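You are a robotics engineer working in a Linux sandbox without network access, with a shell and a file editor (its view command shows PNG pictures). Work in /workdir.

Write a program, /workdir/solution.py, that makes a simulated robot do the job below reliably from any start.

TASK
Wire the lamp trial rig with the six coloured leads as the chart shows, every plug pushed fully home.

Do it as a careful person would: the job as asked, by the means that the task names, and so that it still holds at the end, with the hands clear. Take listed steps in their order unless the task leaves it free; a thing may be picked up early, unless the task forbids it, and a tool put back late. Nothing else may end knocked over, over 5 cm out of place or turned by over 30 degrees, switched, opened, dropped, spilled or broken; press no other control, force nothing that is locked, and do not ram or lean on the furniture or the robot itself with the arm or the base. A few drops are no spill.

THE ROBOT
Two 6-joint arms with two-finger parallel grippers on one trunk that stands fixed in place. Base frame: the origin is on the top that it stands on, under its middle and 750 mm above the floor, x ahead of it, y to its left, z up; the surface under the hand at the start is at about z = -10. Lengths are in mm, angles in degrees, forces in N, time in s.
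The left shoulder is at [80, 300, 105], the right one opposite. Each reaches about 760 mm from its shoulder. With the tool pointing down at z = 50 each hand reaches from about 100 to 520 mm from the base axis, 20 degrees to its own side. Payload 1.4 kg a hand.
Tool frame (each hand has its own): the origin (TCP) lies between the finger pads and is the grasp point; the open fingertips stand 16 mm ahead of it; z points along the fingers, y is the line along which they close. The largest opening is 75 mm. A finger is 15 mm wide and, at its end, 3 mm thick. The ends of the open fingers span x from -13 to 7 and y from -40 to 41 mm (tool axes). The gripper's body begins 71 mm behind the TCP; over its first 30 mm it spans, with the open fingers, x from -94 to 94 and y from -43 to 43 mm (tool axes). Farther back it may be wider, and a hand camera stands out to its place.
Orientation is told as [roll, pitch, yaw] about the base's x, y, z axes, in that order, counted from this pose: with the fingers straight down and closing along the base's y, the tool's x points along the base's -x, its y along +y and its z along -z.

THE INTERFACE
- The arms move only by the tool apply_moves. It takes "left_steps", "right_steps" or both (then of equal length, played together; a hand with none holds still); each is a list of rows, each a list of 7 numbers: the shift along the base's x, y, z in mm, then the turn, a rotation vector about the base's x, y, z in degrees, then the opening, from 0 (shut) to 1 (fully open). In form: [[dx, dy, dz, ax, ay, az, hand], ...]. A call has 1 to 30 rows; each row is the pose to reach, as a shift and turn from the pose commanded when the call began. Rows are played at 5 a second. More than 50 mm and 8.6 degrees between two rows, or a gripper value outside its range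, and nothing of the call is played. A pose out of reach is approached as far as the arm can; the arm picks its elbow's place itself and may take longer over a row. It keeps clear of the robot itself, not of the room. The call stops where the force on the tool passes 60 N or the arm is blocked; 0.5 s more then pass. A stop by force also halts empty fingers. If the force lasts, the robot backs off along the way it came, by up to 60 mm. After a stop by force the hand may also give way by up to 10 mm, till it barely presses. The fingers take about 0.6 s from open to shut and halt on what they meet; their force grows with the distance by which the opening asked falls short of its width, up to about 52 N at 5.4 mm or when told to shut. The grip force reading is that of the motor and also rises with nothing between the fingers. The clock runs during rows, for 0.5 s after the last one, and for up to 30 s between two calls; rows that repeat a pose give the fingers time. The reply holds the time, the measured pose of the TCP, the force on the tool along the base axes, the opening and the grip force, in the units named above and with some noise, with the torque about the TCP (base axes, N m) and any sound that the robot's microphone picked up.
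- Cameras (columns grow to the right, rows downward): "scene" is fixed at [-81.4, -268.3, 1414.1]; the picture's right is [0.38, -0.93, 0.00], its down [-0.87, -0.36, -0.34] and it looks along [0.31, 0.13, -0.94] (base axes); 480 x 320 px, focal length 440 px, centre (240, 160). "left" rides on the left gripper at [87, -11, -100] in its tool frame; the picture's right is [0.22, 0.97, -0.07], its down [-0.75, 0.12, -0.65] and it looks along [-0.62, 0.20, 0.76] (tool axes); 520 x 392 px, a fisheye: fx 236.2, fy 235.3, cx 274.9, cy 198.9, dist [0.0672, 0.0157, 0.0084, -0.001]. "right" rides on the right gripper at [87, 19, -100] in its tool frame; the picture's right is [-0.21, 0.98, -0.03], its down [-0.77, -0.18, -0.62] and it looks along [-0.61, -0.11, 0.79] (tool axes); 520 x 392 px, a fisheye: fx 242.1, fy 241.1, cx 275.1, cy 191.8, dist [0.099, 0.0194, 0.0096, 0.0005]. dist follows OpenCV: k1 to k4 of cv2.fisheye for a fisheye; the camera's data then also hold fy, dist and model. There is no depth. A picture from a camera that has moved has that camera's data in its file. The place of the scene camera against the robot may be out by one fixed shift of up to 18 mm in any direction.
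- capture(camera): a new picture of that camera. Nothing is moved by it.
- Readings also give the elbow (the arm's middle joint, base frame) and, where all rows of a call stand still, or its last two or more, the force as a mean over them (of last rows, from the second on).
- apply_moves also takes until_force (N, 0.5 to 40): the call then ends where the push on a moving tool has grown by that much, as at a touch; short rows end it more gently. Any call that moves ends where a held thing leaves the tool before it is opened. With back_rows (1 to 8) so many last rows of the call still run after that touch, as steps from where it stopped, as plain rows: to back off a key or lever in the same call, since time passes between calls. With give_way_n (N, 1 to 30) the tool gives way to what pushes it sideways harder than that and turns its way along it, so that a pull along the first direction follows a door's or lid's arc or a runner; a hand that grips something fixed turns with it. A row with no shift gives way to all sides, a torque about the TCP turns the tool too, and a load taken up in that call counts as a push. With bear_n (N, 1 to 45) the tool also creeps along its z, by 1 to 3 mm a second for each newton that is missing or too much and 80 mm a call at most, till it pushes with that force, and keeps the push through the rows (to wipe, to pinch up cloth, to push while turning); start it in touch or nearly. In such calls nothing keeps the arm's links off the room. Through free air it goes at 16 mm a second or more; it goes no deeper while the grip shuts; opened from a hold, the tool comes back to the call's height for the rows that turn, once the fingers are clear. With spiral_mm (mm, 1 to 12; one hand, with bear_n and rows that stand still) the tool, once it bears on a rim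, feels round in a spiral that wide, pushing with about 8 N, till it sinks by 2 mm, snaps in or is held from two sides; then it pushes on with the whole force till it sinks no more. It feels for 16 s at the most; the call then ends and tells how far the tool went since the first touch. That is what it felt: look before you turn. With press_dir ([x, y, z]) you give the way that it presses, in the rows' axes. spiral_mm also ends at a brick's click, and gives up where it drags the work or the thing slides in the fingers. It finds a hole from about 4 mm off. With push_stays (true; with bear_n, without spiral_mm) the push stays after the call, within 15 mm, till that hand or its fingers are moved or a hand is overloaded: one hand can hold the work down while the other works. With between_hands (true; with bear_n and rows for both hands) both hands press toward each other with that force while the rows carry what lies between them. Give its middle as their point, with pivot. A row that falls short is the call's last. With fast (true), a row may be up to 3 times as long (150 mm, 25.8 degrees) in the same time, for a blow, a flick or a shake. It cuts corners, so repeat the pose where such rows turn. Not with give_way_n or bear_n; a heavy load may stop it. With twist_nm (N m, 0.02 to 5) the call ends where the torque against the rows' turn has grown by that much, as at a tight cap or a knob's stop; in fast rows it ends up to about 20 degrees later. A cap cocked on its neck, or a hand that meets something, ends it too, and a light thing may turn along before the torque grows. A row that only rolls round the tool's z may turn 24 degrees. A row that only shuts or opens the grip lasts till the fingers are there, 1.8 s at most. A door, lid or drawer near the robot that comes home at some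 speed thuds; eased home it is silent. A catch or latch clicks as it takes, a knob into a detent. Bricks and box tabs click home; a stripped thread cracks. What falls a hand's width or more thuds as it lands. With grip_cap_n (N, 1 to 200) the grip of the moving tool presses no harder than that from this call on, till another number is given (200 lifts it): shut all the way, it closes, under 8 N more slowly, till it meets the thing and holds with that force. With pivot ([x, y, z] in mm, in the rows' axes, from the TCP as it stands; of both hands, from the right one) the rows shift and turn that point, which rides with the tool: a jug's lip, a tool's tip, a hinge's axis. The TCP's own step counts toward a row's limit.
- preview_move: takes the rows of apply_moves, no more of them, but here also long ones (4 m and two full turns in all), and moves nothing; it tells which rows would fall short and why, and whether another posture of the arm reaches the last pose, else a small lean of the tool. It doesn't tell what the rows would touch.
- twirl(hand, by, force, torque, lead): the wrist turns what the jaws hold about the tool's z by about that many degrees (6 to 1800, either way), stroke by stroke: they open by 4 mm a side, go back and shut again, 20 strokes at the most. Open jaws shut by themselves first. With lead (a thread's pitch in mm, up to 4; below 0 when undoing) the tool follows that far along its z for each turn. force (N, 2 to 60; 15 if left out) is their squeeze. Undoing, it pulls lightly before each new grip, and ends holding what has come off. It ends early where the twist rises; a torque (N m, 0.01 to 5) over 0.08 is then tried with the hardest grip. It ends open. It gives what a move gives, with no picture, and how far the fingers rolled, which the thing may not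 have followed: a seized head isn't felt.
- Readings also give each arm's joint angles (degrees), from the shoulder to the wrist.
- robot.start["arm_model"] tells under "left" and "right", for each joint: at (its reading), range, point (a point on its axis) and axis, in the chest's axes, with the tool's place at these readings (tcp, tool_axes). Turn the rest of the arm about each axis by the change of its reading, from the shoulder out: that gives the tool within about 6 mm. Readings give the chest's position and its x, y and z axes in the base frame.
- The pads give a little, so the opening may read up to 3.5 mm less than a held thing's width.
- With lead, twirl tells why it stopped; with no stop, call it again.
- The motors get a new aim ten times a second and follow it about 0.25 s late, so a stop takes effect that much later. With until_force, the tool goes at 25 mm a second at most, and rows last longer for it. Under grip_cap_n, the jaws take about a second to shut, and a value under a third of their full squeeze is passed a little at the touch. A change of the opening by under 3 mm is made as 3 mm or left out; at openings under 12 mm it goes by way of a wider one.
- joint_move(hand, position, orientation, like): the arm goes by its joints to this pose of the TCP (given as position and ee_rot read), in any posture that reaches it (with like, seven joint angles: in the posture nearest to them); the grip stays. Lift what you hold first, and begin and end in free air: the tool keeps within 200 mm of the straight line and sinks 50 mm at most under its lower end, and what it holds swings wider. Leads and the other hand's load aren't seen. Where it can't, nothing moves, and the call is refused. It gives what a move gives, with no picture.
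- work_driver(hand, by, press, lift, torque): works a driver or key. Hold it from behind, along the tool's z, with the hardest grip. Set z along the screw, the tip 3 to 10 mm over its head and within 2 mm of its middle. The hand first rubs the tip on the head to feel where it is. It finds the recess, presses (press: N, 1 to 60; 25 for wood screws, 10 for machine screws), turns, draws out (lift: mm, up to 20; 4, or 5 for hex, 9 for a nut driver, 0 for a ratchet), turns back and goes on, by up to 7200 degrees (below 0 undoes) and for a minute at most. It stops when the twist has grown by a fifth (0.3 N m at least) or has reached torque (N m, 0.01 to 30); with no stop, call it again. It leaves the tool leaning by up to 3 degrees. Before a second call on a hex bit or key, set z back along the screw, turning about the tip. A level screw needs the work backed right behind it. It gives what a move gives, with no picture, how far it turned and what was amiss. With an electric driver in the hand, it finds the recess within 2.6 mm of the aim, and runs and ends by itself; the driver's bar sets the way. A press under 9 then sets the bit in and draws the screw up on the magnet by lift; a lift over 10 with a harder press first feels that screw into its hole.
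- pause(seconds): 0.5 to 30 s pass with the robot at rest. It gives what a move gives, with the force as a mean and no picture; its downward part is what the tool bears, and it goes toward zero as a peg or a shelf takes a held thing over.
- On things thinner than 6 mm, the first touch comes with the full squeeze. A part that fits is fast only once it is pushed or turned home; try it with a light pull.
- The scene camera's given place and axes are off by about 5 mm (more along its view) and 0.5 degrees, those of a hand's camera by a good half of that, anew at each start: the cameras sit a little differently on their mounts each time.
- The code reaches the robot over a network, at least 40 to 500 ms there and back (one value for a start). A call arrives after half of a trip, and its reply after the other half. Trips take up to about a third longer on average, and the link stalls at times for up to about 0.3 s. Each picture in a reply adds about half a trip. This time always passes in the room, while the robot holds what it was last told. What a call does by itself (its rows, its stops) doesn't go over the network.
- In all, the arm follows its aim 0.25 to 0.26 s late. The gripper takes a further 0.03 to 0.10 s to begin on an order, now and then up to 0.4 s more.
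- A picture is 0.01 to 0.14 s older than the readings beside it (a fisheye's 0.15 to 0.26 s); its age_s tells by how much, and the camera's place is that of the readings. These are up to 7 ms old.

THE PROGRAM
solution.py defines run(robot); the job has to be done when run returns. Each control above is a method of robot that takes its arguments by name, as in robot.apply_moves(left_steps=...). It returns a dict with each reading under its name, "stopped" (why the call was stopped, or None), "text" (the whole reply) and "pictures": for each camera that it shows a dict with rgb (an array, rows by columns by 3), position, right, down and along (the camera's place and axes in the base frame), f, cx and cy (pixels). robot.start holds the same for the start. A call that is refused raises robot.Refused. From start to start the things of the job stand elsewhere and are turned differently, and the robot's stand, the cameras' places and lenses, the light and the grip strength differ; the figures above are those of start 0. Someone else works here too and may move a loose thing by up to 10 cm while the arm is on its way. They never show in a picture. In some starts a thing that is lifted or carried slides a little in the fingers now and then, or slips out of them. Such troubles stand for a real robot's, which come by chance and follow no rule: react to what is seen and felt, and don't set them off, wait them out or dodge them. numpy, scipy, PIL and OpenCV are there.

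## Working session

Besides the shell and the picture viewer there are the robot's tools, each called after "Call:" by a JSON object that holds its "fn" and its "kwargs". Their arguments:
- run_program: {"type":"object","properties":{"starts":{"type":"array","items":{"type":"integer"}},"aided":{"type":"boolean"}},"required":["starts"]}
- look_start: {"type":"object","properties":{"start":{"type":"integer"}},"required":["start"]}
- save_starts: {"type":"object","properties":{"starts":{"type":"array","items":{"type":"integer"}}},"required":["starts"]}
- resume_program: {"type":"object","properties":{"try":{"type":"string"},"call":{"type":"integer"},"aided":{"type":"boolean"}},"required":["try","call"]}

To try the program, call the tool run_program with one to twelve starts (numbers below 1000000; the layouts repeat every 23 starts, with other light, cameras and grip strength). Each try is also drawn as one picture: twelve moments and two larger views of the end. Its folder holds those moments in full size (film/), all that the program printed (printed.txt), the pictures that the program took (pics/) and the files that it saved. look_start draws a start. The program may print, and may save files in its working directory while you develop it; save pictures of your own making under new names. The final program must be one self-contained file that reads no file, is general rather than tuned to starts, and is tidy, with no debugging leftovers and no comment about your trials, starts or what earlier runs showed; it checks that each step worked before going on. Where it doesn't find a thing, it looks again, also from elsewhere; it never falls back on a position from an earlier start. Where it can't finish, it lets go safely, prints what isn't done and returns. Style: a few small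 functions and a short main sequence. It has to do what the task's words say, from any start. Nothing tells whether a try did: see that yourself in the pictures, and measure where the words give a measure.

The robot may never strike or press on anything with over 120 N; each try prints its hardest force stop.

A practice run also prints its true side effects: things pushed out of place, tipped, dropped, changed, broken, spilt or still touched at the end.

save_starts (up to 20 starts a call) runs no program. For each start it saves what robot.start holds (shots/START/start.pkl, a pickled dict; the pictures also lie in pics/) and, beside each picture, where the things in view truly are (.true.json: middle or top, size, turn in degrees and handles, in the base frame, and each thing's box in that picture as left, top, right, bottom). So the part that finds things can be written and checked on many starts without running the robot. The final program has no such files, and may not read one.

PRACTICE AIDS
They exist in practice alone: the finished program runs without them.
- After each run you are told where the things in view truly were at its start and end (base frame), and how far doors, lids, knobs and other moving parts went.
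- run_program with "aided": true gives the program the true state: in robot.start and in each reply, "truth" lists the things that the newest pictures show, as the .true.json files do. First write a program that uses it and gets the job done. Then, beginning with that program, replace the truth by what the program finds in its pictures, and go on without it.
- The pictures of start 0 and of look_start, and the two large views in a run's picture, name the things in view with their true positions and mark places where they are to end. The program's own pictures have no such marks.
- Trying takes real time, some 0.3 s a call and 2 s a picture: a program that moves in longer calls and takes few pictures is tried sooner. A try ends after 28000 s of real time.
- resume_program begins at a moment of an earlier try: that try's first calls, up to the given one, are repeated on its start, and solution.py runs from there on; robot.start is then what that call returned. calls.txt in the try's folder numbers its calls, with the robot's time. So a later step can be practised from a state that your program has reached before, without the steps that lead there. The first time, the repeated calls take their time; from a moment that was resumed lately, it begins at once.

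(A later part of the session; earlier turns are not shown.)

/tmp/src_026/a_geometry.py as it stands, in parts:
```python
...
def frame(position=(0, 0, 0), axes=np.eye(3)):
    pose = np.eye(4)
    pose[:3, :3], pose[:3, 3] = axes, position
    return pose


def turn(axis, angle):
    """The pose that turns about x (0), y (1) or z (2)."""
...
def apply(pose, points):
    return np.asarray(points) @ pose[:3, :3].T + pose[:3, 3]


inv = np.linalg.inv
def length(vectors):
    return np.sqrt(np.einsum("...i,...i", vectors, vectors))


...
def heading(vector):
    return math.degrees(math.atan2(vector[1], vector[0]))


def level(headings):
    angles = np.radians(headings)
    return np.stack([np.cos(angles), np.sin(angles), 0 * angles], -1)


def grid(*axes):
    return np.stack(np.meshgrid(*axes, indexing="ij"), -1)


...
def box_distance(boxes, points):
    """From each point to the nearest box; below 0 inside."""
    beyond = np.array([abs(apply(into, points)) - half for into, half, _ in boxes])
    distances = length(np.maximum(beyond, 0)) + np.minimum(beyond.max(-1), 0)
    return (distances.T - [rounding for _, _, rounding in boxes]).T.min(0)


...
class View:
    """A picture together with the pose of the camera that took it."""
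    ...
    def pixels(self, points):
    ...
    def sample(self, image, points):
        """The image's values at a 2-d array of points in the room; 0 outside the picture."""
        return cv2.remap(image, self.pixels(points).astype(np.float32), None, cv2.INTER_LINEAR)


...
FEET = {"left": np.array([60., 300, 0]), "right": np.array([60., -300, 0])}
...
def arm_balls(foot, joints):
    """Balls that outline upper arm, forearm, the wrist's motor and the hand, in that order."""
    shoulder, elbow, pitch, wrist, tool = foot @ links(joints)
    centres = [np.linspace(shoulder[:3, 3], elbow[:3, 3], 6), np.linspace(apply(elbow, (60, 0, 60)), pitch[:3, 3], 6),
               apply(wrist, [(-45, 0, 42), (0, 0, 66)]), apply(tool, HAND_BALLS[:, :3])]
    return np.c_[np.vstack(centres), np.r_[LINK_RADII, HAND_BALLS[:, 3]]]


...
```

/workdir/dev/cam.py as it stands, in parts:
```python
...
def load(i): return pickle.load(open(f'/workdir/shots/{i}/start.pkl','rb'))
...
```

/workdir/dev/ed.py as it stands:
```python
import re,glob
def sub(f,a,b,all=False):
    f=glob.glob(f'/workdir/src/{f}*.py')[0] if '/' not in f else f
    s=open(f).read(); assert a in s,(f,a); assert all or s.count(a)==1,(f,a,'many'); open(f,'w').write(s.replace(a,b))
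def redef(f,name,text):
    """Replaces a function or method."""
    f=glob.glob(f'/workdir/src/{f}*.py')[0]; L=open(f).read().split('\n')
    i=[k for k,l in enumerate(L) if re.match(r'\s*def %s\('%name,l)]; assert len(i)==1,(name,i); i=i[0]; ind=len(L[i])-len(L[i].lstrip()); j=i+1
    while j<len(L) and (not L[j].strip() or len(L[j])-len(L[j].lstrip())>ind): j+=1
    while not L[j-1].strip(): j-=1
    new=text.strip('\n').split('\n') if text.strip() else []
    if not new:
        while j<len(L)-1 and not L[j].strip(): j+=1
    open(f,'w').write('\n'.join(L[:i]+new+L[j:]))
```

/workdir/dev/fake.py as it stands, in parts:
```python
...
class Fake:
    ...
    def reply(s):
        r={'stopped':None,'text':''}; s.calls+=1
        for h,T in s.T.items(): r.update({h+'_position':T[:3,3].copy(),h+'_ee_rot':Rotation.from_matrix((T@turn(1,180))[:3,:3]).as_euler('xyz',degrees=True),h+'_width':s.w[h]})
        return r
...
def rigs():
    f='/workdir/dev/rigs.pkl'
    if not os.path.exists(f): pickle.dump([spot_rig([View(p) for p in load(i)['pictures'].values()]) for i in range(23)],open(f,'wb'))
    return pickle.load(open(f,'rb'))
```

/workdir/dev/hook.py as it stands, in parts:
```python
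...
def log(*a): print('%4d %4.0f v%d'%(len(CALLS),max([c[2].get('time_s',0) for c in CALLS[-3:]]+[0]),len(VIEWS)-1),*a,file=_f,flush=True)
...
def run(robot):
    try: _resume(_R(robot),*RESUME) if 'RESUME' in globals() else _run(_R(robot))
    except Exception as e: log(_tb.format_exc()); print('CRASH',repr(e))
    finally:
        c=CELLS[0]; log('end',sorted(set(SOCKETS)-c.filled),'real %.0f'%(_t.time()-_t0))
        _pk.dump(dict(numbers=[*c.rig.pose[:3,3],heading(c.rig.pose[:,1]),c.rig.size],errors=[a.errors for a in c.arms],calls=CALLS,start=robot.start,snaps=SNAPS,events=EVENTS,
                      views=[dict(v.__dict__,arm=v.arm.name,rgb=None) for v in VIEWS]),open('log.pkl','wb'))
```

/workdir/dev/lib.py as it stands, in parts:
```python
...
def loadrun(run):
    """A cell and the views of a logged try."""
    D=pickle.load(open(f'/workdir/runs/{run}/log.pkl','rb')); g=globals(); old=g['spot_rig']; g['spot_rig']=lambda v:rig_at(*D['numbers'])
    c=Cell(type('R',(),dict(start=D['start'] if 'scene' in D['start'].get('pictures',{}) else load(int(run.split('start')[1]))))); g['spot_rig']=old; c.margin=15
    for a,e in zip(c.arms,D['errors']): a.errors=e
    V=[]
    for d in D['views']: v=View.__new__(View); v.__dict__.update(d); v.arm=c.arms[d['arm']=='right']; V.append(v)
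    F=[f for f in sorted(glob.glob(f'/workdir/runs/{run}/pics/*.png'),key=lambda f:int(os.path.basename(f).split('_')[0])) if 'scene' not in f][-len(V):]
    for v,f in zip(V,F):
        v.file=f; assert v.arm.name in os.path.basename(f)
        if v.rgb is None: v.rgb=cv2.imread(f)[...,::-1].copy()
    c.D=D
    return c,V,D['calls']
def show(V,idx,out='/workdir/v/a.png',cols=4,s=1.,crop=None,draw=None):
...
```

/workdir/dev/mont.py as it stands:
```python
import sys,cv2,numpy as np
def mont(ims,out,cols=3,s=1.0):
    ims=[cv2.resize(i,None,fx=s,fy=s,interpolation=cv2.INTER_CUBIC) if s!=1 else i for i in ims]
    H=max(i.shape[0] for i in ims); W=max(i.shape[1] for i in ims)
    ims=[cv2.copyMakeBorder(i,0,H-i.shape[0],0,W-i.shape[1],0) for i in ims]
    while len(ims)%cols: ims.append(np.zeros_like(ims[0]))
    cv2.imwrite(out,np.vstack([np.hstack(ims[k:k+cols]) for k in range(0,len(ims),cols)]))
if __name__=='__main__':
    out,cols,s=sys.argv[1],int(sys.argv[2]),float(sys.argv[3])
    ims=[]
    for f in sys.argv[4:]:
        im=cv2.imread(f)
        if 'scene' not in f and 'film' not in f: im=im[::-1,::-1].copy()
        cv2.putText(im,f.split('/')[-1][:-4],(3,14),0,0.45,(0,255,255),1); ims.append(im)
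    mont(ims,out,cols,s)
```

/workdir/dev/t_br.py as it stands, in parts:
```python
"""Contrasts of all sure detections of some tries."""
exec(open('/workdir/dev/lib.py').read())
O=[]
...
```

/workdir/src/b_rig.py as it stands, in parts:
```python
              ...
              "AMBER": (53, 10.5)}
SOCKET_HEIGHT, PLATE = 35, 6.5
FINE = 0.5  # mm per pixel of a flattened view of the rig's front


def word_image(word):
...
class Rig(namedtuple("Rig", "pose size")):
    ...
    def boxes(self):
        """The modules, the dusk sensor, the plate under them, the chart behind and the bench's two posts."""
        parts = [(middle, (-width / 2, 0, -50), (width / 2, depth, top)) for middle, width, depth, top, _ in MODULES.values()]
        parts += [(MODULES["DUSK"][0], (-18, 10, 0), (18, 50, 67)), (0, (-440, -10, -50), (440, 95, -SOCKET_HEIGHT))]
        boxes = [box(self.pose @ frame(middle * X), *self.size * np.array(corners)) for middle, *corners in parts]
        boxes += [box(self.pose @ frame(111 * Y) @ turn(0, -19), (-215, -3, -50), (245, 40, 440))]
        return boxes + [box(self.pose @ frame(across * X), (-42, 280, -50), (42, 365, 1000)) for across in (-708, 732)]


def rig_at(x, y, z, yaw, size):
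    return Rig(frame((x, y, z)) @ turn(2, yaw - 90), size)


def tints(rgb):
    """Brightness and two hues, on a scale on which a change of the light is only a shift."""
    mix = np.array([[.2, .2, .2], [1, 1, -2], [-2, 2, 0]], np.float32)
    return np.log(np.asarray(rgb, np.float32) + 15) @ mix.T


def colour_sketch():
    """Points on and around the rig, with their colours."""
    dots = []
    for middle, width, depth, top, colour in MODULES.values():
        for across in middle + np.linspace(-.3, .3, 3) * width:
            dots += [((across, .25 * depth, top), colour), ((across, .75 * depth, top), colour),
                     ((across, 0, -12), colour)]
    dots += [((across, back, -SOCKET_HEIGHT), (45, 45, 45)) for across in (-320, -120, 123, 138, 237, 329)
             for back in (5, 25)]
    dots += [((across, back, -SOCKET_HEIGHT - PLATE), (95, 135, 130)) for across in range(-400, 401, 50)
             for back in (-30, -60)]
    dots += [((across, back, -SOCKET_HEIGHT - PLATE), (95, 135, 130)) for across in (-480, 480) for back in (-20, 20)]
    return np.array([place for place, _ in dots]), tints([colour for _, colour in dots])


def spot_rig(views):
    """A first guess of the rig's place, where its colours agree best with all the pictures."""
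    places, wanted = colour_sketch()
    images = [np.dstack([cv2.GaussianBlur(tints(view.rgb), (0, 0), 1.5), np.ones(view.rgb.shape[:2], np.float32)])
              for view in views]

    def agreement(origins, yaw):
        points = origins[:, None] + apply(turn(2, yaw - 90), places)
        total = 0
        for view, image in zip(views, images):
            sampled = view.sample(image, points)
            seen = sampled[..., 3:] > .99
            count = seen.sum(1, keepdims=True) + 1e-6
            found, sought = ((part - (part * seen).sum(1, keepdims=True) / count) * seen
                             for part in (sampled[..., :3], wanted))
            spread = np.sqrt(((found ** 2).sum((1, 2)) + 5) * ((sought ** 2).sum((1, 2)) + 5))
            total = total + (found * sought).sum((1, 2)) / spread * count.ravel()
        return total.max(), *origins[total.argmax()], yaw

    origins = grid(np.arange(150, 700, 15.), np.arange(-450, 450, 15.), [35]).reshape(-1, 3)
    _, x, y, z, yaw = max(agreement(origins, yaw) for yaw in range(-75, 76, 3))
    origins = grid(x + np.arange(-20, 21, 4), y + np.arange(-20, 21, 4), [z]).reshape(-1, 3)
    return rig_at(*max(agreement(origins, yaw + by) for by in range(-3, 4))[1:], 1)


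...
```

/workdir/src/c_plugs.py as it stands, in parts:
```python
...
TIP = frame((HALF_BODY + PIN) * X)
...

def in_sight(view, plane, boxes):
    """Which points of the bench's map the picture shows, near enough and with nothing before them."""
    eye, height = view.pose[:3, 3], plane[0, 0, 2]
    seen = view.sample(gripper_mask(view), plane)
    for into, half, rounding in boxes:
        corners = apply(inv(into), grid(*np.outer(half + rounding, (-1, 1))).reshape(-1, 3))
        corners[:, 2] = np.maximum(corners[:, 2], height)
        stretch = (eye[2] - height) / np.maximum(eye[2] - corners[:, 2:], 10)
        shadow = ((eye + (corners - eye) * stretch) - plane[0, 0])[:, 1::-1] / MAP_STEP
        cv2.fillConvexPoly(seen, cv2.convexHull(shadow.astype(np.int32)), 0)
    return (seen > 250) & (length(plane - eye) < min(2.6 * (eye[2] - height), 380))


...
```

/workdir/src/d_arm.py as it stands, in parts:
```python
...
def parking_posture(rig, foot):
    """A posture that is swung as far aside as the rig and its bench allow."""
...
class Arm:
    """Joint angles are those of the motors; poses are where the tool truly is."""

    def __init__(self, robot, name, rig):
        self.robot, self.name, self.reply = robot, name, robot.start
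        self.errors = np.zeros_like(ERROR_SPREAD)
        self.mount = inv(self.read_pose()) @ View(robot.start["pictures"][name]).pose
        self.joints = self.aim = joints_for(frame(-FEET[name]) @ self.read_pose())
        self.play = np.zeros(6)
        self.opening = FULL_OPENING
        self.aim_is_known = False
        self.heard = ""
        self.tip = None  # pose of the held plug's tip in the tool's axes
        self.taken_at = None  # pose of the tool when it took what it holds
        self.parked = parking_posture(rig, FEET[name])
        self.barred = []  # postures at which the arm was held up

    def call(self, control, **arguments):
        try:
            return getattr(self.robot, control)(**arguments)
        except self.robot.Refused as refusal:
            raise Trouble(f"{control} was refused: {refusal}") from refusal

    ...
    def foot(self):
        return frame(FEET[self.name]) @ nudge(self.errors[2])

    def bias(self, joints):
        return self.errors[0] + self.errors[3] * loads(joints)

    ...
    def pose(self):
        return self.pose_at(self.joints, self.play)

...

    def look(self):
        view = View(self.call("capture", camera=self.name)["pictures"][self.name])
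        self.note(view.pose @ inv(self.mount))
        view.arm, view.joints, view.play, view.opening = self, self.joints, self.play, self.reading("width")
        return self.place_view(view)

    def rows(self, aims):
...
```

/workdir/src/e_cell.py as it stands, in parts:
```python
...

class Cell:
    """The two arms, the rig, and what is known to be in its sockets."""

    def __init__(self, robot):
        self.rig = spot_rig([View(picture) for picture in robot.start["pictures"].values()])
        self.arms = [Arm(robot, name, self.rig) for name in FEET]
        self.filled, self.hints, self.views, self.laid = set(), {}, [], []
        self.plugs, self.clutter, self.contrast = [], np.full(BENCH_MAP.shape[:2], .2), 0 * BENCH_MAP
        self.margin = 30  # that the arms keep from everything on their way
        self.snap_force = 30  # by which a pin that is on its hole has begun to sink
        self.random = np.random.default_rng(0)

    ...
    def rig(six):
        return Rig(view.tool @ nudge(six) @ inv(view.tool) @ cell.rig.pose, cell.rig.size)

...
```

View /workdir/v/a.png

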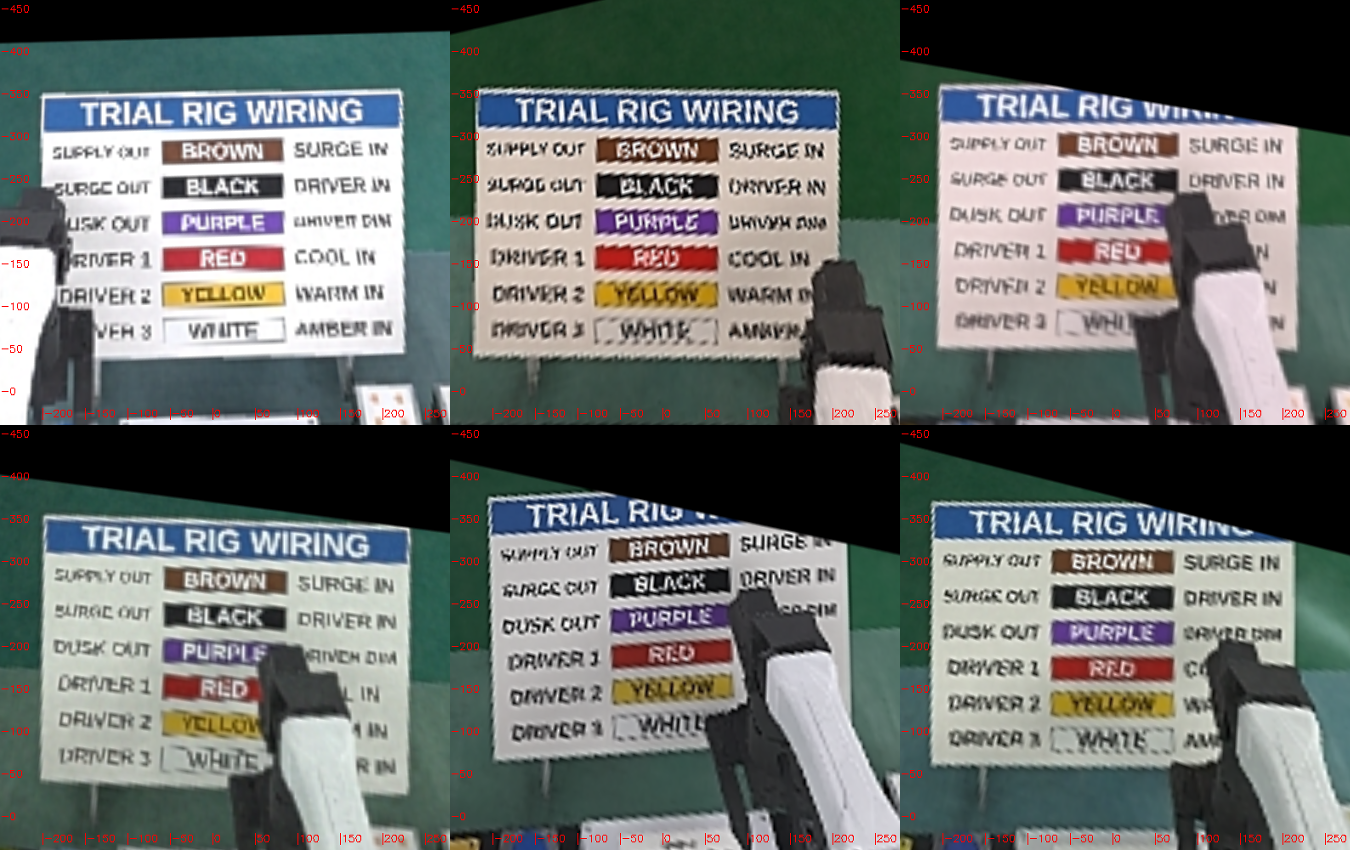

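View /workdir/v/b.png

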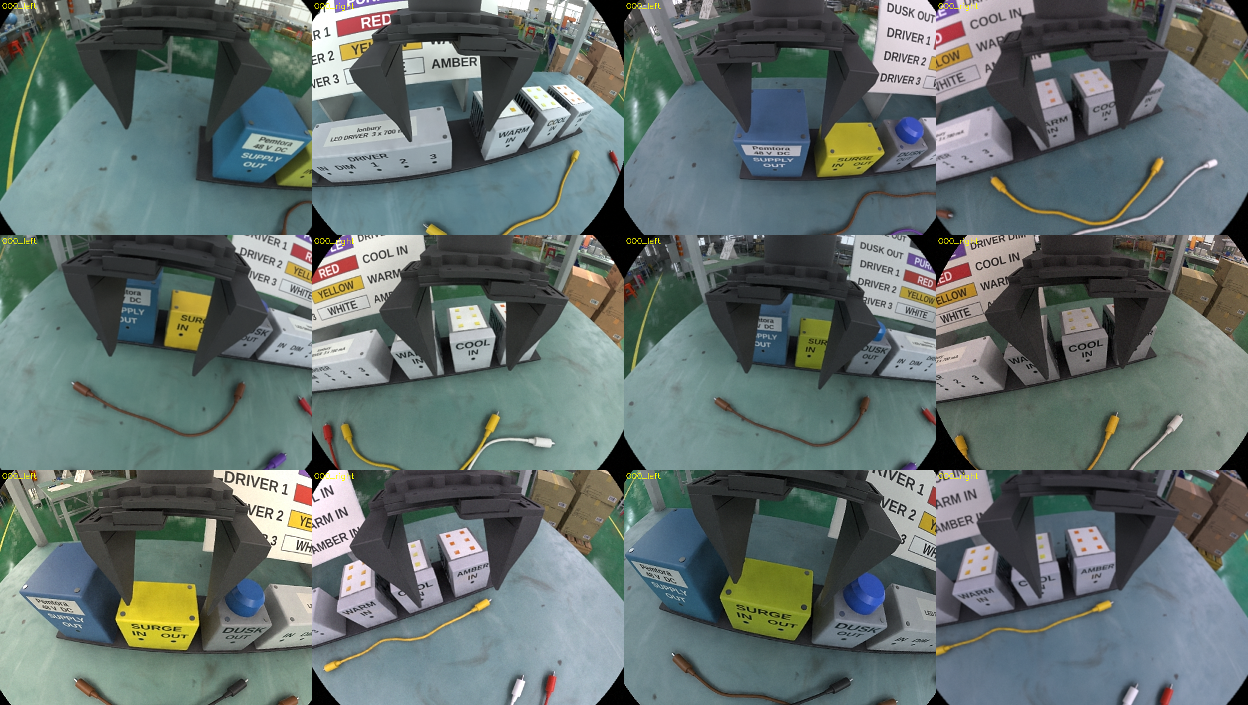

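```bash
cd /workdir && cat > /tmp/e.py <<'E'
import sys; sys.path.insert(0,'dev')
from ed import *
sub('b','''SOCKET_HEIGHT, PLATE = 35, 6.5
''','''SOCKET_HEIGHT, PLATE = 35, 6.5
BOARD = frame(111 * Y) @ turn(0, -19)  # that bears the chart
BOARD_STRIPES = {118: (200, 160, 40), 160: (175, 50, 50), 201: (115, 75, 160), 243: (55, 55, 55), 285: (125, 85, 65)}
''')
sub('b','self.pose @ frame(111 * Y) @ turn(0, -19), (-215','self.pose @ BOARD, (-215')
sub('b','''    return np.array([place for place, _ in dots])''','''    for up, colour in BOARD_STRIPES.items():
        dots += [(apply(BOARD, (across, 0, up)), colour) for across in (-50, 60)]
        dots += [(apply(BOARD, (across, 0, up - 21)), (195, 195, 195)) for across in (-180, -100, 110, 190)]
    return np.array([place for place, _ in dots])''')
sub('b','''def spot_rig(views):
    """A first guess of the rig's place, where its colours agree best with all the pictures."""
    places, wanted = colour_sketch()
    images = [np.dstack([cv2.GaussianBlur(tints(view.rgb), (0, 0), 1.5), np.ones(view.rgb.shape[:2], np.float32)])
              for view in views]
''','''def spot_rig(views, masks):
    """A first guess of the rig's place, where its colours agree best with what the masks leave of the pictures."""
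    places, wanted = colour_sketch()
    images = [np.dstack([cv2.GaussianBlur(tints(view.rgb), (0, 0), 1.5), mask]) for view, mask in zip(views, masks)]
''')
sub('b','sampled[..., 3:] > .99','sampled[..., 3:] > 250')
sub('c','''def in_sight(''','''def ball_mask(view, balls):
    """0 where these balls are in the picture, else 255."""
    mask = np.full(view.rgb.shape[:2], 255, np.uint8)
    radii = (balls[:, 3] + 10) * view.focal[0] / length(balls[:, :3] - view.pose[:3, 3])
    for (x, y), radius in zip(view.pixels(balls[:, :3]), radii):
        cv2.circle(mask, (round(x), round(y)), round(radius), 0, -1)
    return mask


def in_sight(''')
sub('d','def __init__(self, robot, name, rig):','def __init__(self, robot, name):')
sub('d','''        self.parked = parking_posture(rig, FEET[name])
''','''        self.parked = self.joints
''')
sub('d','''    def look(self):
        view = View(self.call("capture", camera=self.name)["pictures"][self.name])
''','''    def look(self):
        return self.view(self.call("capture", camera=self.name))

    def view(self, reply):
        view = View(reply["pictures"][self.name])
''')
sub('e','''        self.rig = spot_rig([View(picture) for picture in robot.start["pictures"].values()])
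        self.arms = [Arm(robot, name, self.rig) for name in FEET]
''','''        self.arms = [Arm(robot, name) for name in FEET]
        self.rig = first_look(self.arms, robot.start)
        for arm in self.arms:
            arm.parked = parking_posture(self.rig, FEET[arm.name])
''')
sub('e','''class Cell:''','''def first_look(arms, start):
    scene, views = View(start["pictures"]["scene"]), [arm.view(start) for arm in arms]
    balls = np.vstack([arm.balls(arm.joints) for arm in arms])
    return spot_rig([scene, *views], [ball_mask(scene, balls), *map(gripper_mask, views)])


class Cell:''')
sub('dev/lib.py','lambda v:rig_at','lambda *v:rig_at')
E
python3 /tmp/e.py; cat > dev/t_spot.py <<'E'
"""First guess of the rig at all saved starts, against the layout's usual place, and its lead over the best other."""
exec(open('/workdir/dev/lib.py').read())
import inspect
from multiprocessing import Pool
R=pickle.load(open('/workdir/dev/rigs.pkl','rb')); _max=max; G=[]
def max(*a,**k):
    if len(a)==1 and inspect.isgenerator(a[0]): a=(list(a[0]),); G.append(a[0])
    return _max(*a,**k)
def one(i):
    t=time.time(); G.clear(); r=Cell(type('R',(),dict(start=load(i)))).rig; A=np.array(G[0]); b=A[A[:,0].argmax()]
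    other=A[(length(A[:,1:3]-b[1:3])>90)|(abs(A[:,4]-b[4])>14),0].max()
    return i,np.array([*r.pose[:2,3],heading(r.pose[:,1])])-R[i%23][[0,1,3]],time.time()-t,b[0],other
if __name__=='__main__':
    cv2.setNumThreads(1)
    O=Pool(2).map(one,sorted(map(int,os.listdir('/workdir/shots')),key=lambda i:(i%23,i)))
    for k in range(23): print(k,*['%d%s %.0f/%.0f'%(o[0],o[1].round().astype(int).tolist(),o[3],o[4]) for o in O if o[0]%23==k])
    print(np.mean([o[2] for o in O]),np.sort([o[3]/o[4] for o in O])[:10])
E
timeout 570 python3 dev/t_spot.py
```

```text
0 0[4, -4, 0] 172/120 23[12, 7, 0] 159/110 1012[12, 0, 1] 165/127 1035[1, -1, 0] 176/125 1058[0, 0, 0] 154/111
1 1[-12, 3, -2] 131/90 24[3, -4, 2] 145/114 1013[-8, -1, 2] 123/91 1036[23, 3, 3] 138/103
2 2[0, 8, 1] 162/114 25[-7, 12, 0] 147/91 1014[-7, 0, 2] 168/105 1037[-18, 12, -1] 153/92
3 3[-8, -8, -2] 159/130 26[0, -4, -4] 156/108 1015[11, 0, -2] 155/125 1038[26, 0, 0] 146/107
4 4[4, 8, 2] 138/119 27[4, 1, 1] 90/70 1016[4, -15, 2] 144/115 1039[5, 12, 2] 96/66
5 5[-1, 1, -1] 142/100 28[30, 4, 2] 164/120 1017[22, -11, -2] 116/83 1040[0, -4, 0] 168/122
6 6[-8, 0, -1] 125/101 29[30, 26, 0] 97/85 1018[30, 11, 1] 117/109 1041[34, -11, 5] 134/109
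7 7[4, 7, 0] 173/133 30[-19, -8, 0] 160/99 1019[4, 4, 0] 167/118 1042[-3, 0, 0] 148/105
8 8[4, -4, 0] 166/105 31[12, -8, 2] 174/114 54[11, -8, 1] 106/69 1020[4, -12, 0] 175/112 1043[4, -8, 0] 175/115
9 9[4, -12, 0] 160/98 1021[30, -7, 1] 150/109 1044[12, -8, 1] 159/94
10 10[0, -4, 0] 151/96 1022[0, 8, 0] 168/115 1045[4, 15, 1] 173/101
11 11[4, 4, 0] 161/101 1000[8, -26, 0] 164/100 1023[8, -26, 0] 151/94 1046[4, -22, 1] 172/111
12 12[0, 4, -1] 142/119 1001[-4, -3, 2] 160/116 1024[4, -3, 0] 152/117 1047[-12, 8, 3] 162/118
13 13[4, 0, 0] 155/99 1002[15, -4, -1] 173/115 1025[7, 4, -1] 168/105 1048[4, -1, -1] 162/106
14 14[0, 0, 0] 149/102 1003[8, 11, 0] 165/103 1026[0, 3, -2] 167/115 1049[8, 11, -1] 177/121
15 15[0, 0, 0] 172/120 1004[-19, 0, -2] 168/103 1027[-7, 0, -3] 121/76 1050[0, -11, 0] 180/133
16 16[15, 0, 1] 156/130 1005[7, 0, -1] 148/91 1028[7, 0, 0] 178/138 1051[11, 0, 0] 168/104
17 17[0, 7, 1] 136/94 1006[0, 0, 0] 134/94 1029[0, 22, 1] 167/99 1052[-19, 15, -3] 168/104
18 18[-8, 0, -1] 147/88 1007[-23, 15, -3] 129/78 1030[-7, 0, 0] 150/98 1053[0, -4, 0] 156/93
19 19[8, -8, 0] 176/115 1008[4, 0, 0] 170/106 1031[12, -5, 1] 129/85 1054[8, -12, -1] 169/112
20 20[7, 4, 1] 114/94 1009[11, -30, 0] 120/87 1032[14, -33, -1] 135/103 1055[30, -34, 1] 133/105
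21 21[3, -3, 1] 144/96 1010[0, -11, 4] 140/97 1033[14, -15, 2] 149/118 1056[0, -7, 0] 164/90
22 22[-8, -4, 1] 174/102 1011[-8, -19, 1] 149/102 1034[11, -12, 3] 160/91 1057[-8, -13, 2] 155/95
9.679641951685367 [1.07 1.14 1.16 1.19 1.2  1.22 1.22 1.23 1.24 1.24]
```

```bash
cd /workdir && cat > /tmp/t8.py <<'E'
exec(open('/workdir/dev/lib.py').read())
import inspect
from multiprocessing import Pool
_max=max; G=[]
def max(*a,**k):
    if len(a)==1 and inspect.isgenerator(a[0]): a=(list(a[0]),); G.append(a[0])
    return _max(*a,**k)
old={}
for f in 'a_geometry','b_rig': exec(open(f'/tmp/src_026/{f}.py').read(),old)
def one(run):
    D=pickle.load(open(f'/workdir/runs/{run}/log.pkl','rb')); S=D['start'] if 'scene' in D['start'].get('pictures',{}) else load(int(run.split('start')[1]))
    G.clear(); r=Cell(type('R',(),dict(start=S))).rig; o=old['spot_rig']([View(p) for p in S['pictures'].values()]); T=rig_at(*D['numbers']).pose
    e=lambda r:(apply(inv(T)@r.pose,[(-400,0,0),(400,0,0)])-[(-400,0,0),(400,0,0)]).ravel()[[0,1,4,5]].round().astype(int)
    return run,e(o),e(r)
def two(i):
    G.clear(); Cell(type('R',(),dict(start=load(i)))); A=np.array(G[0]); b=A[A[:,0].argmax()]
    B=A[(length(A[:,1:3]-b[1:3])>90)|(abs(A[:,4]-b[4])>14)]; F=A[(length(A[:,1:3]-b[1:3])>150)|(abs(A[:,4]-b[4])>28)]; return i,b,B[B[:,0].argmax()],F[F[:,0].argmax()]
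if __name__=='__main__':
    cv2.setNumThreads(1); P=Pool(2)
    for o in P.map(one,[r for r in sorted(os.listdir('runs')) if r>'023']): print(*o)
    for o in P.map(two,[1018,29,4,12,16,20,3,1041]): print(*o)
E
timeout 570 python3 /tmp/t8.py
```

```text
023_start1 [ 22  32 -84 -10] [ 22  32 -84 -10]
023_start15 [-8 10 42 -4] [ 0  9 41 -4]
023_start22 [ 9 12  8 -8] [ 1 16 -2 -8]
023_start6 [ -9 -30 -39  -6] [-14 -29 -52  -6]
024_start1 [ 20  31 -82  -9] [ 20  31 -82  -9]
024_start12 [ 11  39  -2 -11] [  8  44   3 -11]
024_start20 [ 38  27 -36 -11] [ 46  27 -22 -11]
024_start22 [10 12  7 -6] [ 2 15 -4 -6]
025_start46 [-4 19 31  0] [-4 22 20  0]
025_start47 [  7  19 -52  -8] [  4  23 -48  -8]
025_start48 [-4  9  0 -1] [ 4 17 -7 -1]
025_start51 [ -8 -10  20  -2] [ 0 -9 35 -2]
025_start53 [  9  38   0 -10] [  4  27  31 -10]
025_start66 [ 21  -1 -23  -9] [ 21   4 -18  -9]
026_start70 [ 13  30 -71  -7] [ 34  16 -29  -7]
026_start89 [18 20 -1 -9] [20 22  1 -9]
027_start54 [-25 -28  30   1] [ 433 -389  283    1]
027_start55 [ 2 -9  9  1] [ 5 -3  1  1]
027_start56 [-11   0 -36   2] [ 8  3 -6  2]
027_start57 [  7   1  33 -10] [  3  -3  29 -10]
1018 [ 116.79  480.   -150.     35.     39.  ] [ 109.03  420.   -165.     35.     24.  ] [ 106.06  315.   -195.     35.      3.  ]
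29 [  97.04  480.   -135.     35.     36.  ] [ 85.45 480.   -45.    35.   -24.  ] [ 85.45 480.   -45.    35.   -24.  ]
4 [ 137.92  420.   -135.     35.      3.  ] [ 118.72  345.   -120.     35.    -12.  ] [ 99.26 615.   -60.    35.    51.  ]
12 [142.01 450.   -15.    35.     3.  ] [119.3 600.   30.   35.   36. ] [119.3 600.   30.   35.   36. ]
16 [155.71 435.   -60.    35.     6.  ] [130.14 555.   -15.    35.    33.  ] [124.41 555.   -30.    35.    36.  ]
20 [113.84 435.   -90.    35.    45.  ] [ 93.56 465.   -30.    35.    60.  ] [ 80.42 510.    15.    35.    75.  ]
3 [158.95 420.   -75.    35.     0.  ] [129.96 375.   -75.    35.   -15.  ] [104.38 615.   -30.    35.    42.  ]
1041 [ 134.16  480.   -180.     35.     42.  ] [108.86 465.   -15.    35.   -24.  ] [108.86 465.   -15.    35.   -24.  ]
```

```bash
cd /workdir && cat > /tmp/t9.py <<'E'
exec(open('/workdir/dev/lib.py').read())
from multiprocessing import Pool
R=pickle.load(open('/workdir/dev/rigs.pkl','rb'))
def spot_rig(views,masks):
    places,wanted=colour_sketch()
    images=[np.dstack([cv2.GaussianBlur(tints(v.rgb),(0,0),1.5),m]) for v,m in zip(views,masks)]
    origins=grid(np.arange(150,700,15.),np.arange(-450,450,15.),[35]).reshape(-1,3); out=[]
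    for yaw in range(-75,76,3):
        points=origins[:,None]+apply(turn(2,yaw-90),places); T=0
        for view,image in zip(views,images):
            s=view.sample(image,points); seen=s[...,3:]>250; count=seen.sum(1,keepdims=True).astype('f4')+1e-6
            f,g=((p-(p*seen).sum(1,keepdims=True)/count)*seen for p in(s[...,:3],wanted)); n=count.ravel()
            ff,gg,fg=(np.einsum('ijk,ijk->ik',a,b) for a,b in((f,f),(g,g),(f,g)))
            r=fg.sum(1)/np.sqrt((ff.sum(1)+5)*(gg.sum(1)+5)); W=np.array([6,1,1]); r2=fg@W/np.sqrt((ff@W+5)*(gg@W+5)); rc=(fg/np.sqrt((ff+(.5,2,2))*(gg+(.5,2,2)))).mean(1)
            d=length(f-g); rob=(seen[...,0]/(1+(d/.3)**2)).sum(1)
            T=T+np.c_[r*n,r*abs(r)*n,r2*n,r2*abs(r2)*n,rc*n,rc*abs(rc)*n,rob-.25*n,rc**3*n]
        out.append(np.c_[origins[:,:2],np.full(len(T),yaw),T])
    raise StopIteration(np.vstack(out))
def one(i):
    try: Cell(type('R',(),dict(start=load(i))))
    except StopIteration as e: A=e.args[0]
    b=R[i%23]; far=(length(A[:,:2]-b[:2])>75)|(abs(A[:,2]-b[3])>10)
    return np.r_[A[~far,3:].max(0)/A[far,3:].max(0),[length(A[k,:2]-b[:2])+7*abs(A[k,2]-b[3]) for k in A[:,3:].argmax(0)]]
if __name__=='__main__':
    cv2.setNumThreads(1); L=[1018,29,4,12,16,20,3,1041,6,24,1015,1016,1055,27,1012,1033,1024,54,1028,1032]
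    O=np.array(Pool(2).map(one,L))
    for i,o in zip(L,O): print(i,o[:8],o[8:].round())
    print(O.min(0)[:8],O.mean(0))
E
timeout 570 python3 /tmp/t9.py
```

```text
1018 [1.06 1.29 1.09 1.4  1.21 1.68 1.66 2.47] [43. 43. 43. 43. 43. 43. 43. 37.]
29 [1.09 1.21 1.19 1.54 1.18 1.41 1.13 1.66] [59. 64. 59. 59. 59. 59. 59. 59.]
4 [1.16 1.12 1.17 1.24 1.36 1.63 1.37 1.99] [30. 30.  8.  8. 30.  8. 13.  8.]
12 [1.19 1.54 1.34 1.86 1.32 1.65 1.29 2.09] [16. 16. 16. 28. 16. 28. 27. 28.]
16 [1.2  1.65 1.41 2.12 1.41 1.98 1.68 2.75] [23. 23. 25. 25. 23. 23. 25. 25.]
20 [1.22 1.98 1.33 2.54 1.41 2.58 1.21 4.52] [21. 21. 21. 21. 21. 21. 20. 21.]
3 [1.19 1.41 1.42 1.86 1.45 2.12 1.65 3.04] [11. 11. 11. 11. 11. 11. 11. 11.]
1041 [1.23 1.57 1.24 1.47 1.24 1.42 1.12 1.57] [60. 60. 60. 38. 60. 60. 60. 38.]
6 [1.19 1.51 1.34 1.87 1.41 2.1  1.74 3.24] [11. 11. 18. 11. 18. 18. 18. 18.]
24 [1.27 1.51 1.33 1.6  1.45 1.97 1.46 2.58] [42. 42. 16. 16. 16. 42. 15. 42.]
1015 [1.1  1.29 1.3  1.69 1.33 1.81 1.7  2.69] [18. 18. 18. 18. 18. 18. 18. 26.]
1016 [1.25 1.28 1.35 1.45 1.36 1.86 1.44 2.5 ] [35. 43. 25. 43. 43. 43. 25. 43.]
1055 [1.27 1.74 1.37 2.09 1.42 2.16 1.51 3.26] [41. 41. 41. 41. 41. 41. 41. 41.]
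27 [1.13 1.11 1.15 1.29 1.05 1.11 1.16 1.22] [14. 14. 25. 25. 14. 56. 56. 56.]
1012 [1.3  1.73 1.57 2.21 1.45 1.97 1.68 2.63] [16. 16. 16. 16. 16. 16. 16. 16.]
1033 [1.26 1.46 1.3  1.65 1.42 1.89 1.53 2.69] [53. 20. 62. 62. 62. 62. 55. 41.]
1024 [1.2  1.48 1.41 1.96 1.28 1.66 1.17 2.02] [15. 15. 15. 15. 15. 15. 22. 15.]
54 [1.53 1.88 1.86 2.88 1.61 2.12 1.4  2.39] [40.  6.  6.  6.  6.  6. 19.  6.]
1028 [1.29 1.66 1.42 2.09 1.3  1.67 1.3  2.13] [23. 23. 23. 23. 23. 23. 30. 23.]
1032 [1.29 1.69 1.37 2.07 1.35 1.87 1.5  2.57] [52. 52. 52. 52. 52. 52. 52. 52.]
[1.06 1.11 1.09 1.24 1.05 1.11 1.12 1.22] [ 1.22  1.51  1.35  1.85  1.35  1.83  1.43  2.5  31.02 28.35 27.9  27.99 29.26 32.13 31.22 30.24]
```

```bash
cd /workdir && cat > /tmp/e.py <<'E'
import sys; sys.path.insert(0,'dev')
from ed import *
sub('b','''            found, sought = ((part - (part * seen).sum(1, keepdims=True) / count) * seen
                             for part in (sampled[..., :3], wanted))
''','''            found, sought = ((part - (part * seen).sum(1, keepdims=True) / count) * seen * (2.5, 1, 1)
                             for part in (sampled[..., :3], wanted))
''')
sub('b','total = total + (found * sought).sum((1, 2)) / spread * count.ravel()','total = total + np.maximum((found * sought).sum((1, 2)) / spread, 0) ** 2 * count.ravel()')
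E
python3 /tmp/e.py; cat > dev/t_gap.py <<'E'
"""The smallest gaps of the first looks, by the finished calibration."""
exec(open('/workdir/dev/lib.py').read())
for run in sys.argv[1:]:
    c,V,C=loadrun(run); g=[]
    for v in V[:24]:
        b=arm_balls(v.arm.foot(),v.joints+v.arm.bias(v.joints))[3:]; g.append((box_distance(c.rig.boxes(),b[:,:3])-b[:,3]).min())
    print(run,np.sort(g)[:4].round())
E
python3 dev/t_gap.py $(ls runs | awk '$0>"023"' | grep -v "start54\|start89"); timeout 500 python3 dev/t_spot.py | tail -24 | sed 's/ [0-9]*\/[0-9]*//g'
```

```text
023_start1 [23. 27. 46. 49.]
023_start15 [30. 40. 42. 46.]
023_start22 [33. 47. 47. 53.]
023_start6 [68. 79. 83. 83.]
024_start1 [22. 24. 39. 46.]
024_start12 [19. 26. 34. 52.]
024_start20 [28. 29. 30. 39.]
024_start22 [48. 63. 65. 75.]
025_start46 [45. 48. 51. 57.]
025_start47 [18. 31. 31. 34.]
025_start48 [35. 38. 43. 56.]
025_start51 [39. 55. 64. 74.]
025_start53 [19. 33. 46. 47.]
025_start66 [35. 42. 49. 53.]
026_start70 [22. 33. 43. 55.]
027_start55 [51. 52. 60. 67.]
027_start56 [49. 52. 68. 79.]
027_start57 [42. 71. 72. 77.]
0 0[4, -4, 0] 23[8, 7, 0] 1012[12, -4, 1] 1035[-3, 7, 0] 1058[0, 0, 0]
1 1[-15, 3, 3] 24[4, 0, 2] 1013[-8, -4, 2] 1036[19, 7, 3]
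2 2[0, 8, 1] 25[-11, 12, 0] 1014[-11, 8, 0] 1037[-19, 8, 0]
3 3[-4, 0, -1] 26[8, 0, -2] 1015[15, 8, 0] 1038[30, 4, -1]
4 4[-19, -4, -2] 27[-18, -11, -1] 1016[-18, -4, -2] 1039[-22, 4, -2]
5 5[0, 0, 0] 28[30, 7, 2] 1017[22, -8, -2] 1040[-4, -4, 1]
6 6[-4, -4, 0] 29[26, 46, -3] 1018[30, 11, 0] 1041[23, 3, 0]
7 7[8, 4, 2] 30[-19, -8, 0] 1019[4, 0, 0] 1042[0, -11, 0]
8 8[4, -4, 0] 31[8, -4, 2] 54[4, 0, 0] 1020[4, -8, 0] 1043[4, -8, 0]
9 9[4, -12, 0] 1021[30, -11, 1] 1044[4, 0, -1]
10 10[0, -4, 0] 1022[0, 7, 0] 1045[-4, 15, -1]
11 11[4, 4, 0] 1000[4, -22, 0] 1023[4, -18, 0] 1046[4, -26, 2]
12 12[-1, 0, 0] 1001[-12, -3, 0] 1024[0, -3, 1] 1047[-15, 4, 3]
13 13[0, 0, 0] 1002[11, -4, 0] 1025[7, 0, -1] 1048[0, 0, -1]
14 14[4, -4, -1] 1003[0, 14, 0] 1026[0, 0, -1] 1049[8, 7, -1]
15 15[-8, 0, -2] 1004[-19, 8, -2] 1027[-7, 0, -3] 1050[-12, -11, -2]
16 16[4, 7, -1] 1005[7, 0, -1] 1028[11, 0, 0] 1051[15, 7, 1]
17 17[0, 0, 0] 1006[0, 0, -1] 1029[-8, 30, -2] 1052[-15, 15, -3]
18 18[-8, 0, -1] 1007[-19, 23, -3] 1030[-15, 0, -2] 1053[-4, -4, -1]
19 19[8, -8, 0] 1008[0, 3, 0] 1031[12, 0, 0] 1054[8, -12, -1]
20 20[3, 8, 1] 1009[11, -29, 0] 1032[18, -37, 0] 1055[22, -26, 0]
21 21[-1, -3, 1] 1010[-8, -7, 2] 1033[22, -26, 3] 1056[-4, -11, 1]
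22 22[-7, -4, 1] 1011[-7, -19, 1] 1034[15, -8, 2] 1057[-7, -4, 2]
10.316011724264726 [1.31 1.51 1.52 1.56 1.58 1.62 1.63 1.66 1.78 1.79]
```

```bash
cd /workdir && cat > /tmp/t.py <<'E'
exec(open('/workdir/dev/lib.py').read())
c,V,C=loadrun('027_start57'); show(V,[24,27,28,29,30,33,36,39,40,41,42,43],cols=4,s=.7)
E
python3 /tmp/t.py
```

```text
(no output)
```

View /workdir/v/a.png

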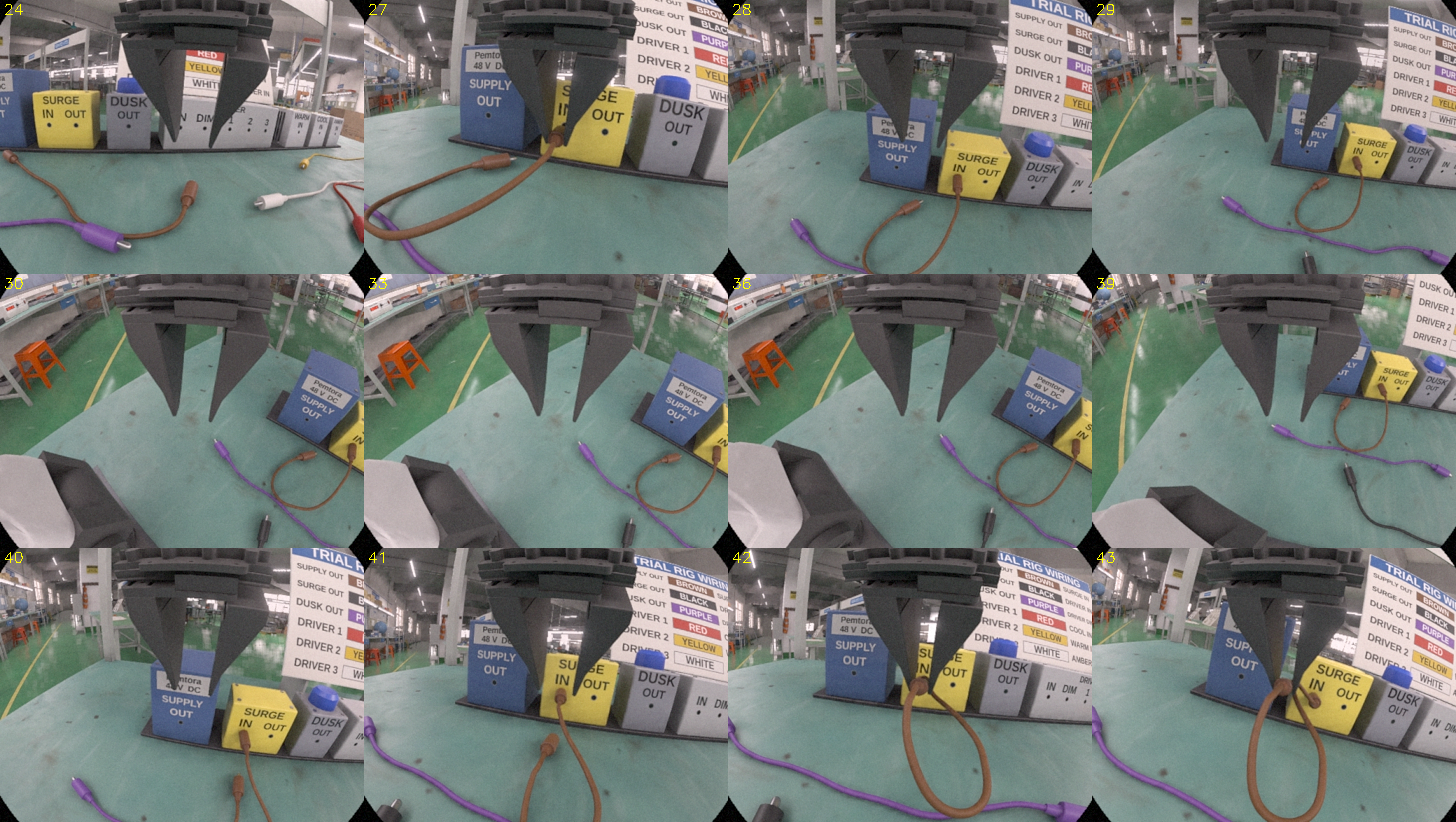

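```bash
cd /workdir && cat > /tmp/t.py <<'E'
exec(open('/workdir/dev/lib.py').read())
c,V,C=loadrun('027_start57')
def draw(v):
    if v.tip is None: return []
    B=v.tool@v.tip@inv(TIP); ring=level(np.arange(0,360,30))[:,::-1]*6.5
    return [(apply(B,ring-12.2*X),(0,255,0)),(apply(B,ring+12.2*X),(255,255,0)),(apply(B,21.2*X),(0,0,255))]
show(V,[42,43,72,73,74,75,76,80,85,86,89,92,156,159,174,176],cols=4,s=2,crop=(170,130),draw=draw)
E
python3 /tmp/t.py; python3 dev/sm.py 027_start57 474 564 f
```

```text
 lay
474 v70 bro. (322,61|-14) 0.93 l(t40) SUPPLY OUT h72:.86 w12.9 0[-21.6 -0.7 30.7] t[-10.5 -0.8 -2.4] held(1.2,3.6,10) 0[-10.7 0.5 1.7] t[-3.2 0.5 1.1] t[-6.1 1.2 -1.5] t[-5.8 0.4 -0.5] p[-5.8 0.4 -0.5] p[-2.4 -0.6 2.3] p[-0.8 -1.1 3.2] p[ 0.9 -0.1 4.3] p[2.3 0.3 5.5]| t[-5.4 -1.6 2.3] held(1.0,3.6,10) 0[-6.3 -2.5 2.3] t[-1.1 -0.3 2.5] p[-1.1 -0.3 2.5] p[-1.3 -0.2 2.7] p[-1. -0.3 3. ]| t[-7.9 1. 0.4] held(1.0,3.9,11) 0[-8.5 0.5 0.6] t[-6.3 -0.8 -1.9] p[-6.3 -0.8 -1.9] p[-6.4 -0.8 -2. ] p[-6. -0.8 -1.8]| t[-8.9 -0. -0.3] held(1.0,3.9,11) 0[-9.2 0.1 -0. ] t[-4.4 -2.1 0.2] p[-4.4 -2.1 0.2] p[-4.4 -2. 0.4] p[-4.3 -2.1 0.6]| t[-9.4 0.3 0.4] held(1.0,3.9,11) 0[-9.4 -0.1 0.8] t[-4.7 1.7 -0.2] p[-4.7 1.7 -0.2] p[-4.6 1.6 -0.1] p[-0.8 0.6 3.3] p[0.2 1. 4.2] p[0.9 0.7 4.9]| t[-8.4 0.7 1.4] held(1.0,4.3,12) 0[-8.9 0.5 2.1] t[-3.9 1. 2.2] p[-3.9 1. 2.2] p[-3.9 1.1 2.3] p[-3.6 1. 2.5]| t[-7.9 1.6 0. ] held(1.0,3.9,11) 0[-8.2 1.4 0.3] t[-6.3 0.5 -2.4] t[-5.4 -2.2 -1.6] p[-5.4 -2.2 -1.6] p[-5.5 -2.4 -1.7] p[-2.7 -4.3 1.1] p[-1. -4.6 2.3] p[ 1.7 -4.7 4.6]| t[-11.9 -2.1 -1.1] held(1.0,3.9,11) 0[-12.4 -1.9 -1.4] t[-3.1 -2.1 2.3] p[-3.1 -2.1 2.3] p[-3. -2.5 2.4] p[-1.7 -2.1 3.3] p[-0.8 -1.6 4.4] p[ 2.1 -1.8 7.1] p[ 5.5 -2.3 12.2]| t[-10.2 0.8 -2.9] held(1.0,3.9,11) 0[-10.6 0.7 -2.7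] t[-9. 2. -2.2] p[-9. 2. -2.2] p[-8.8 1.9 -2.2] p[-1.2 -0.6 3.5]| !plug didn't go into SUPPLY OUT lay
564 v83 bro
```

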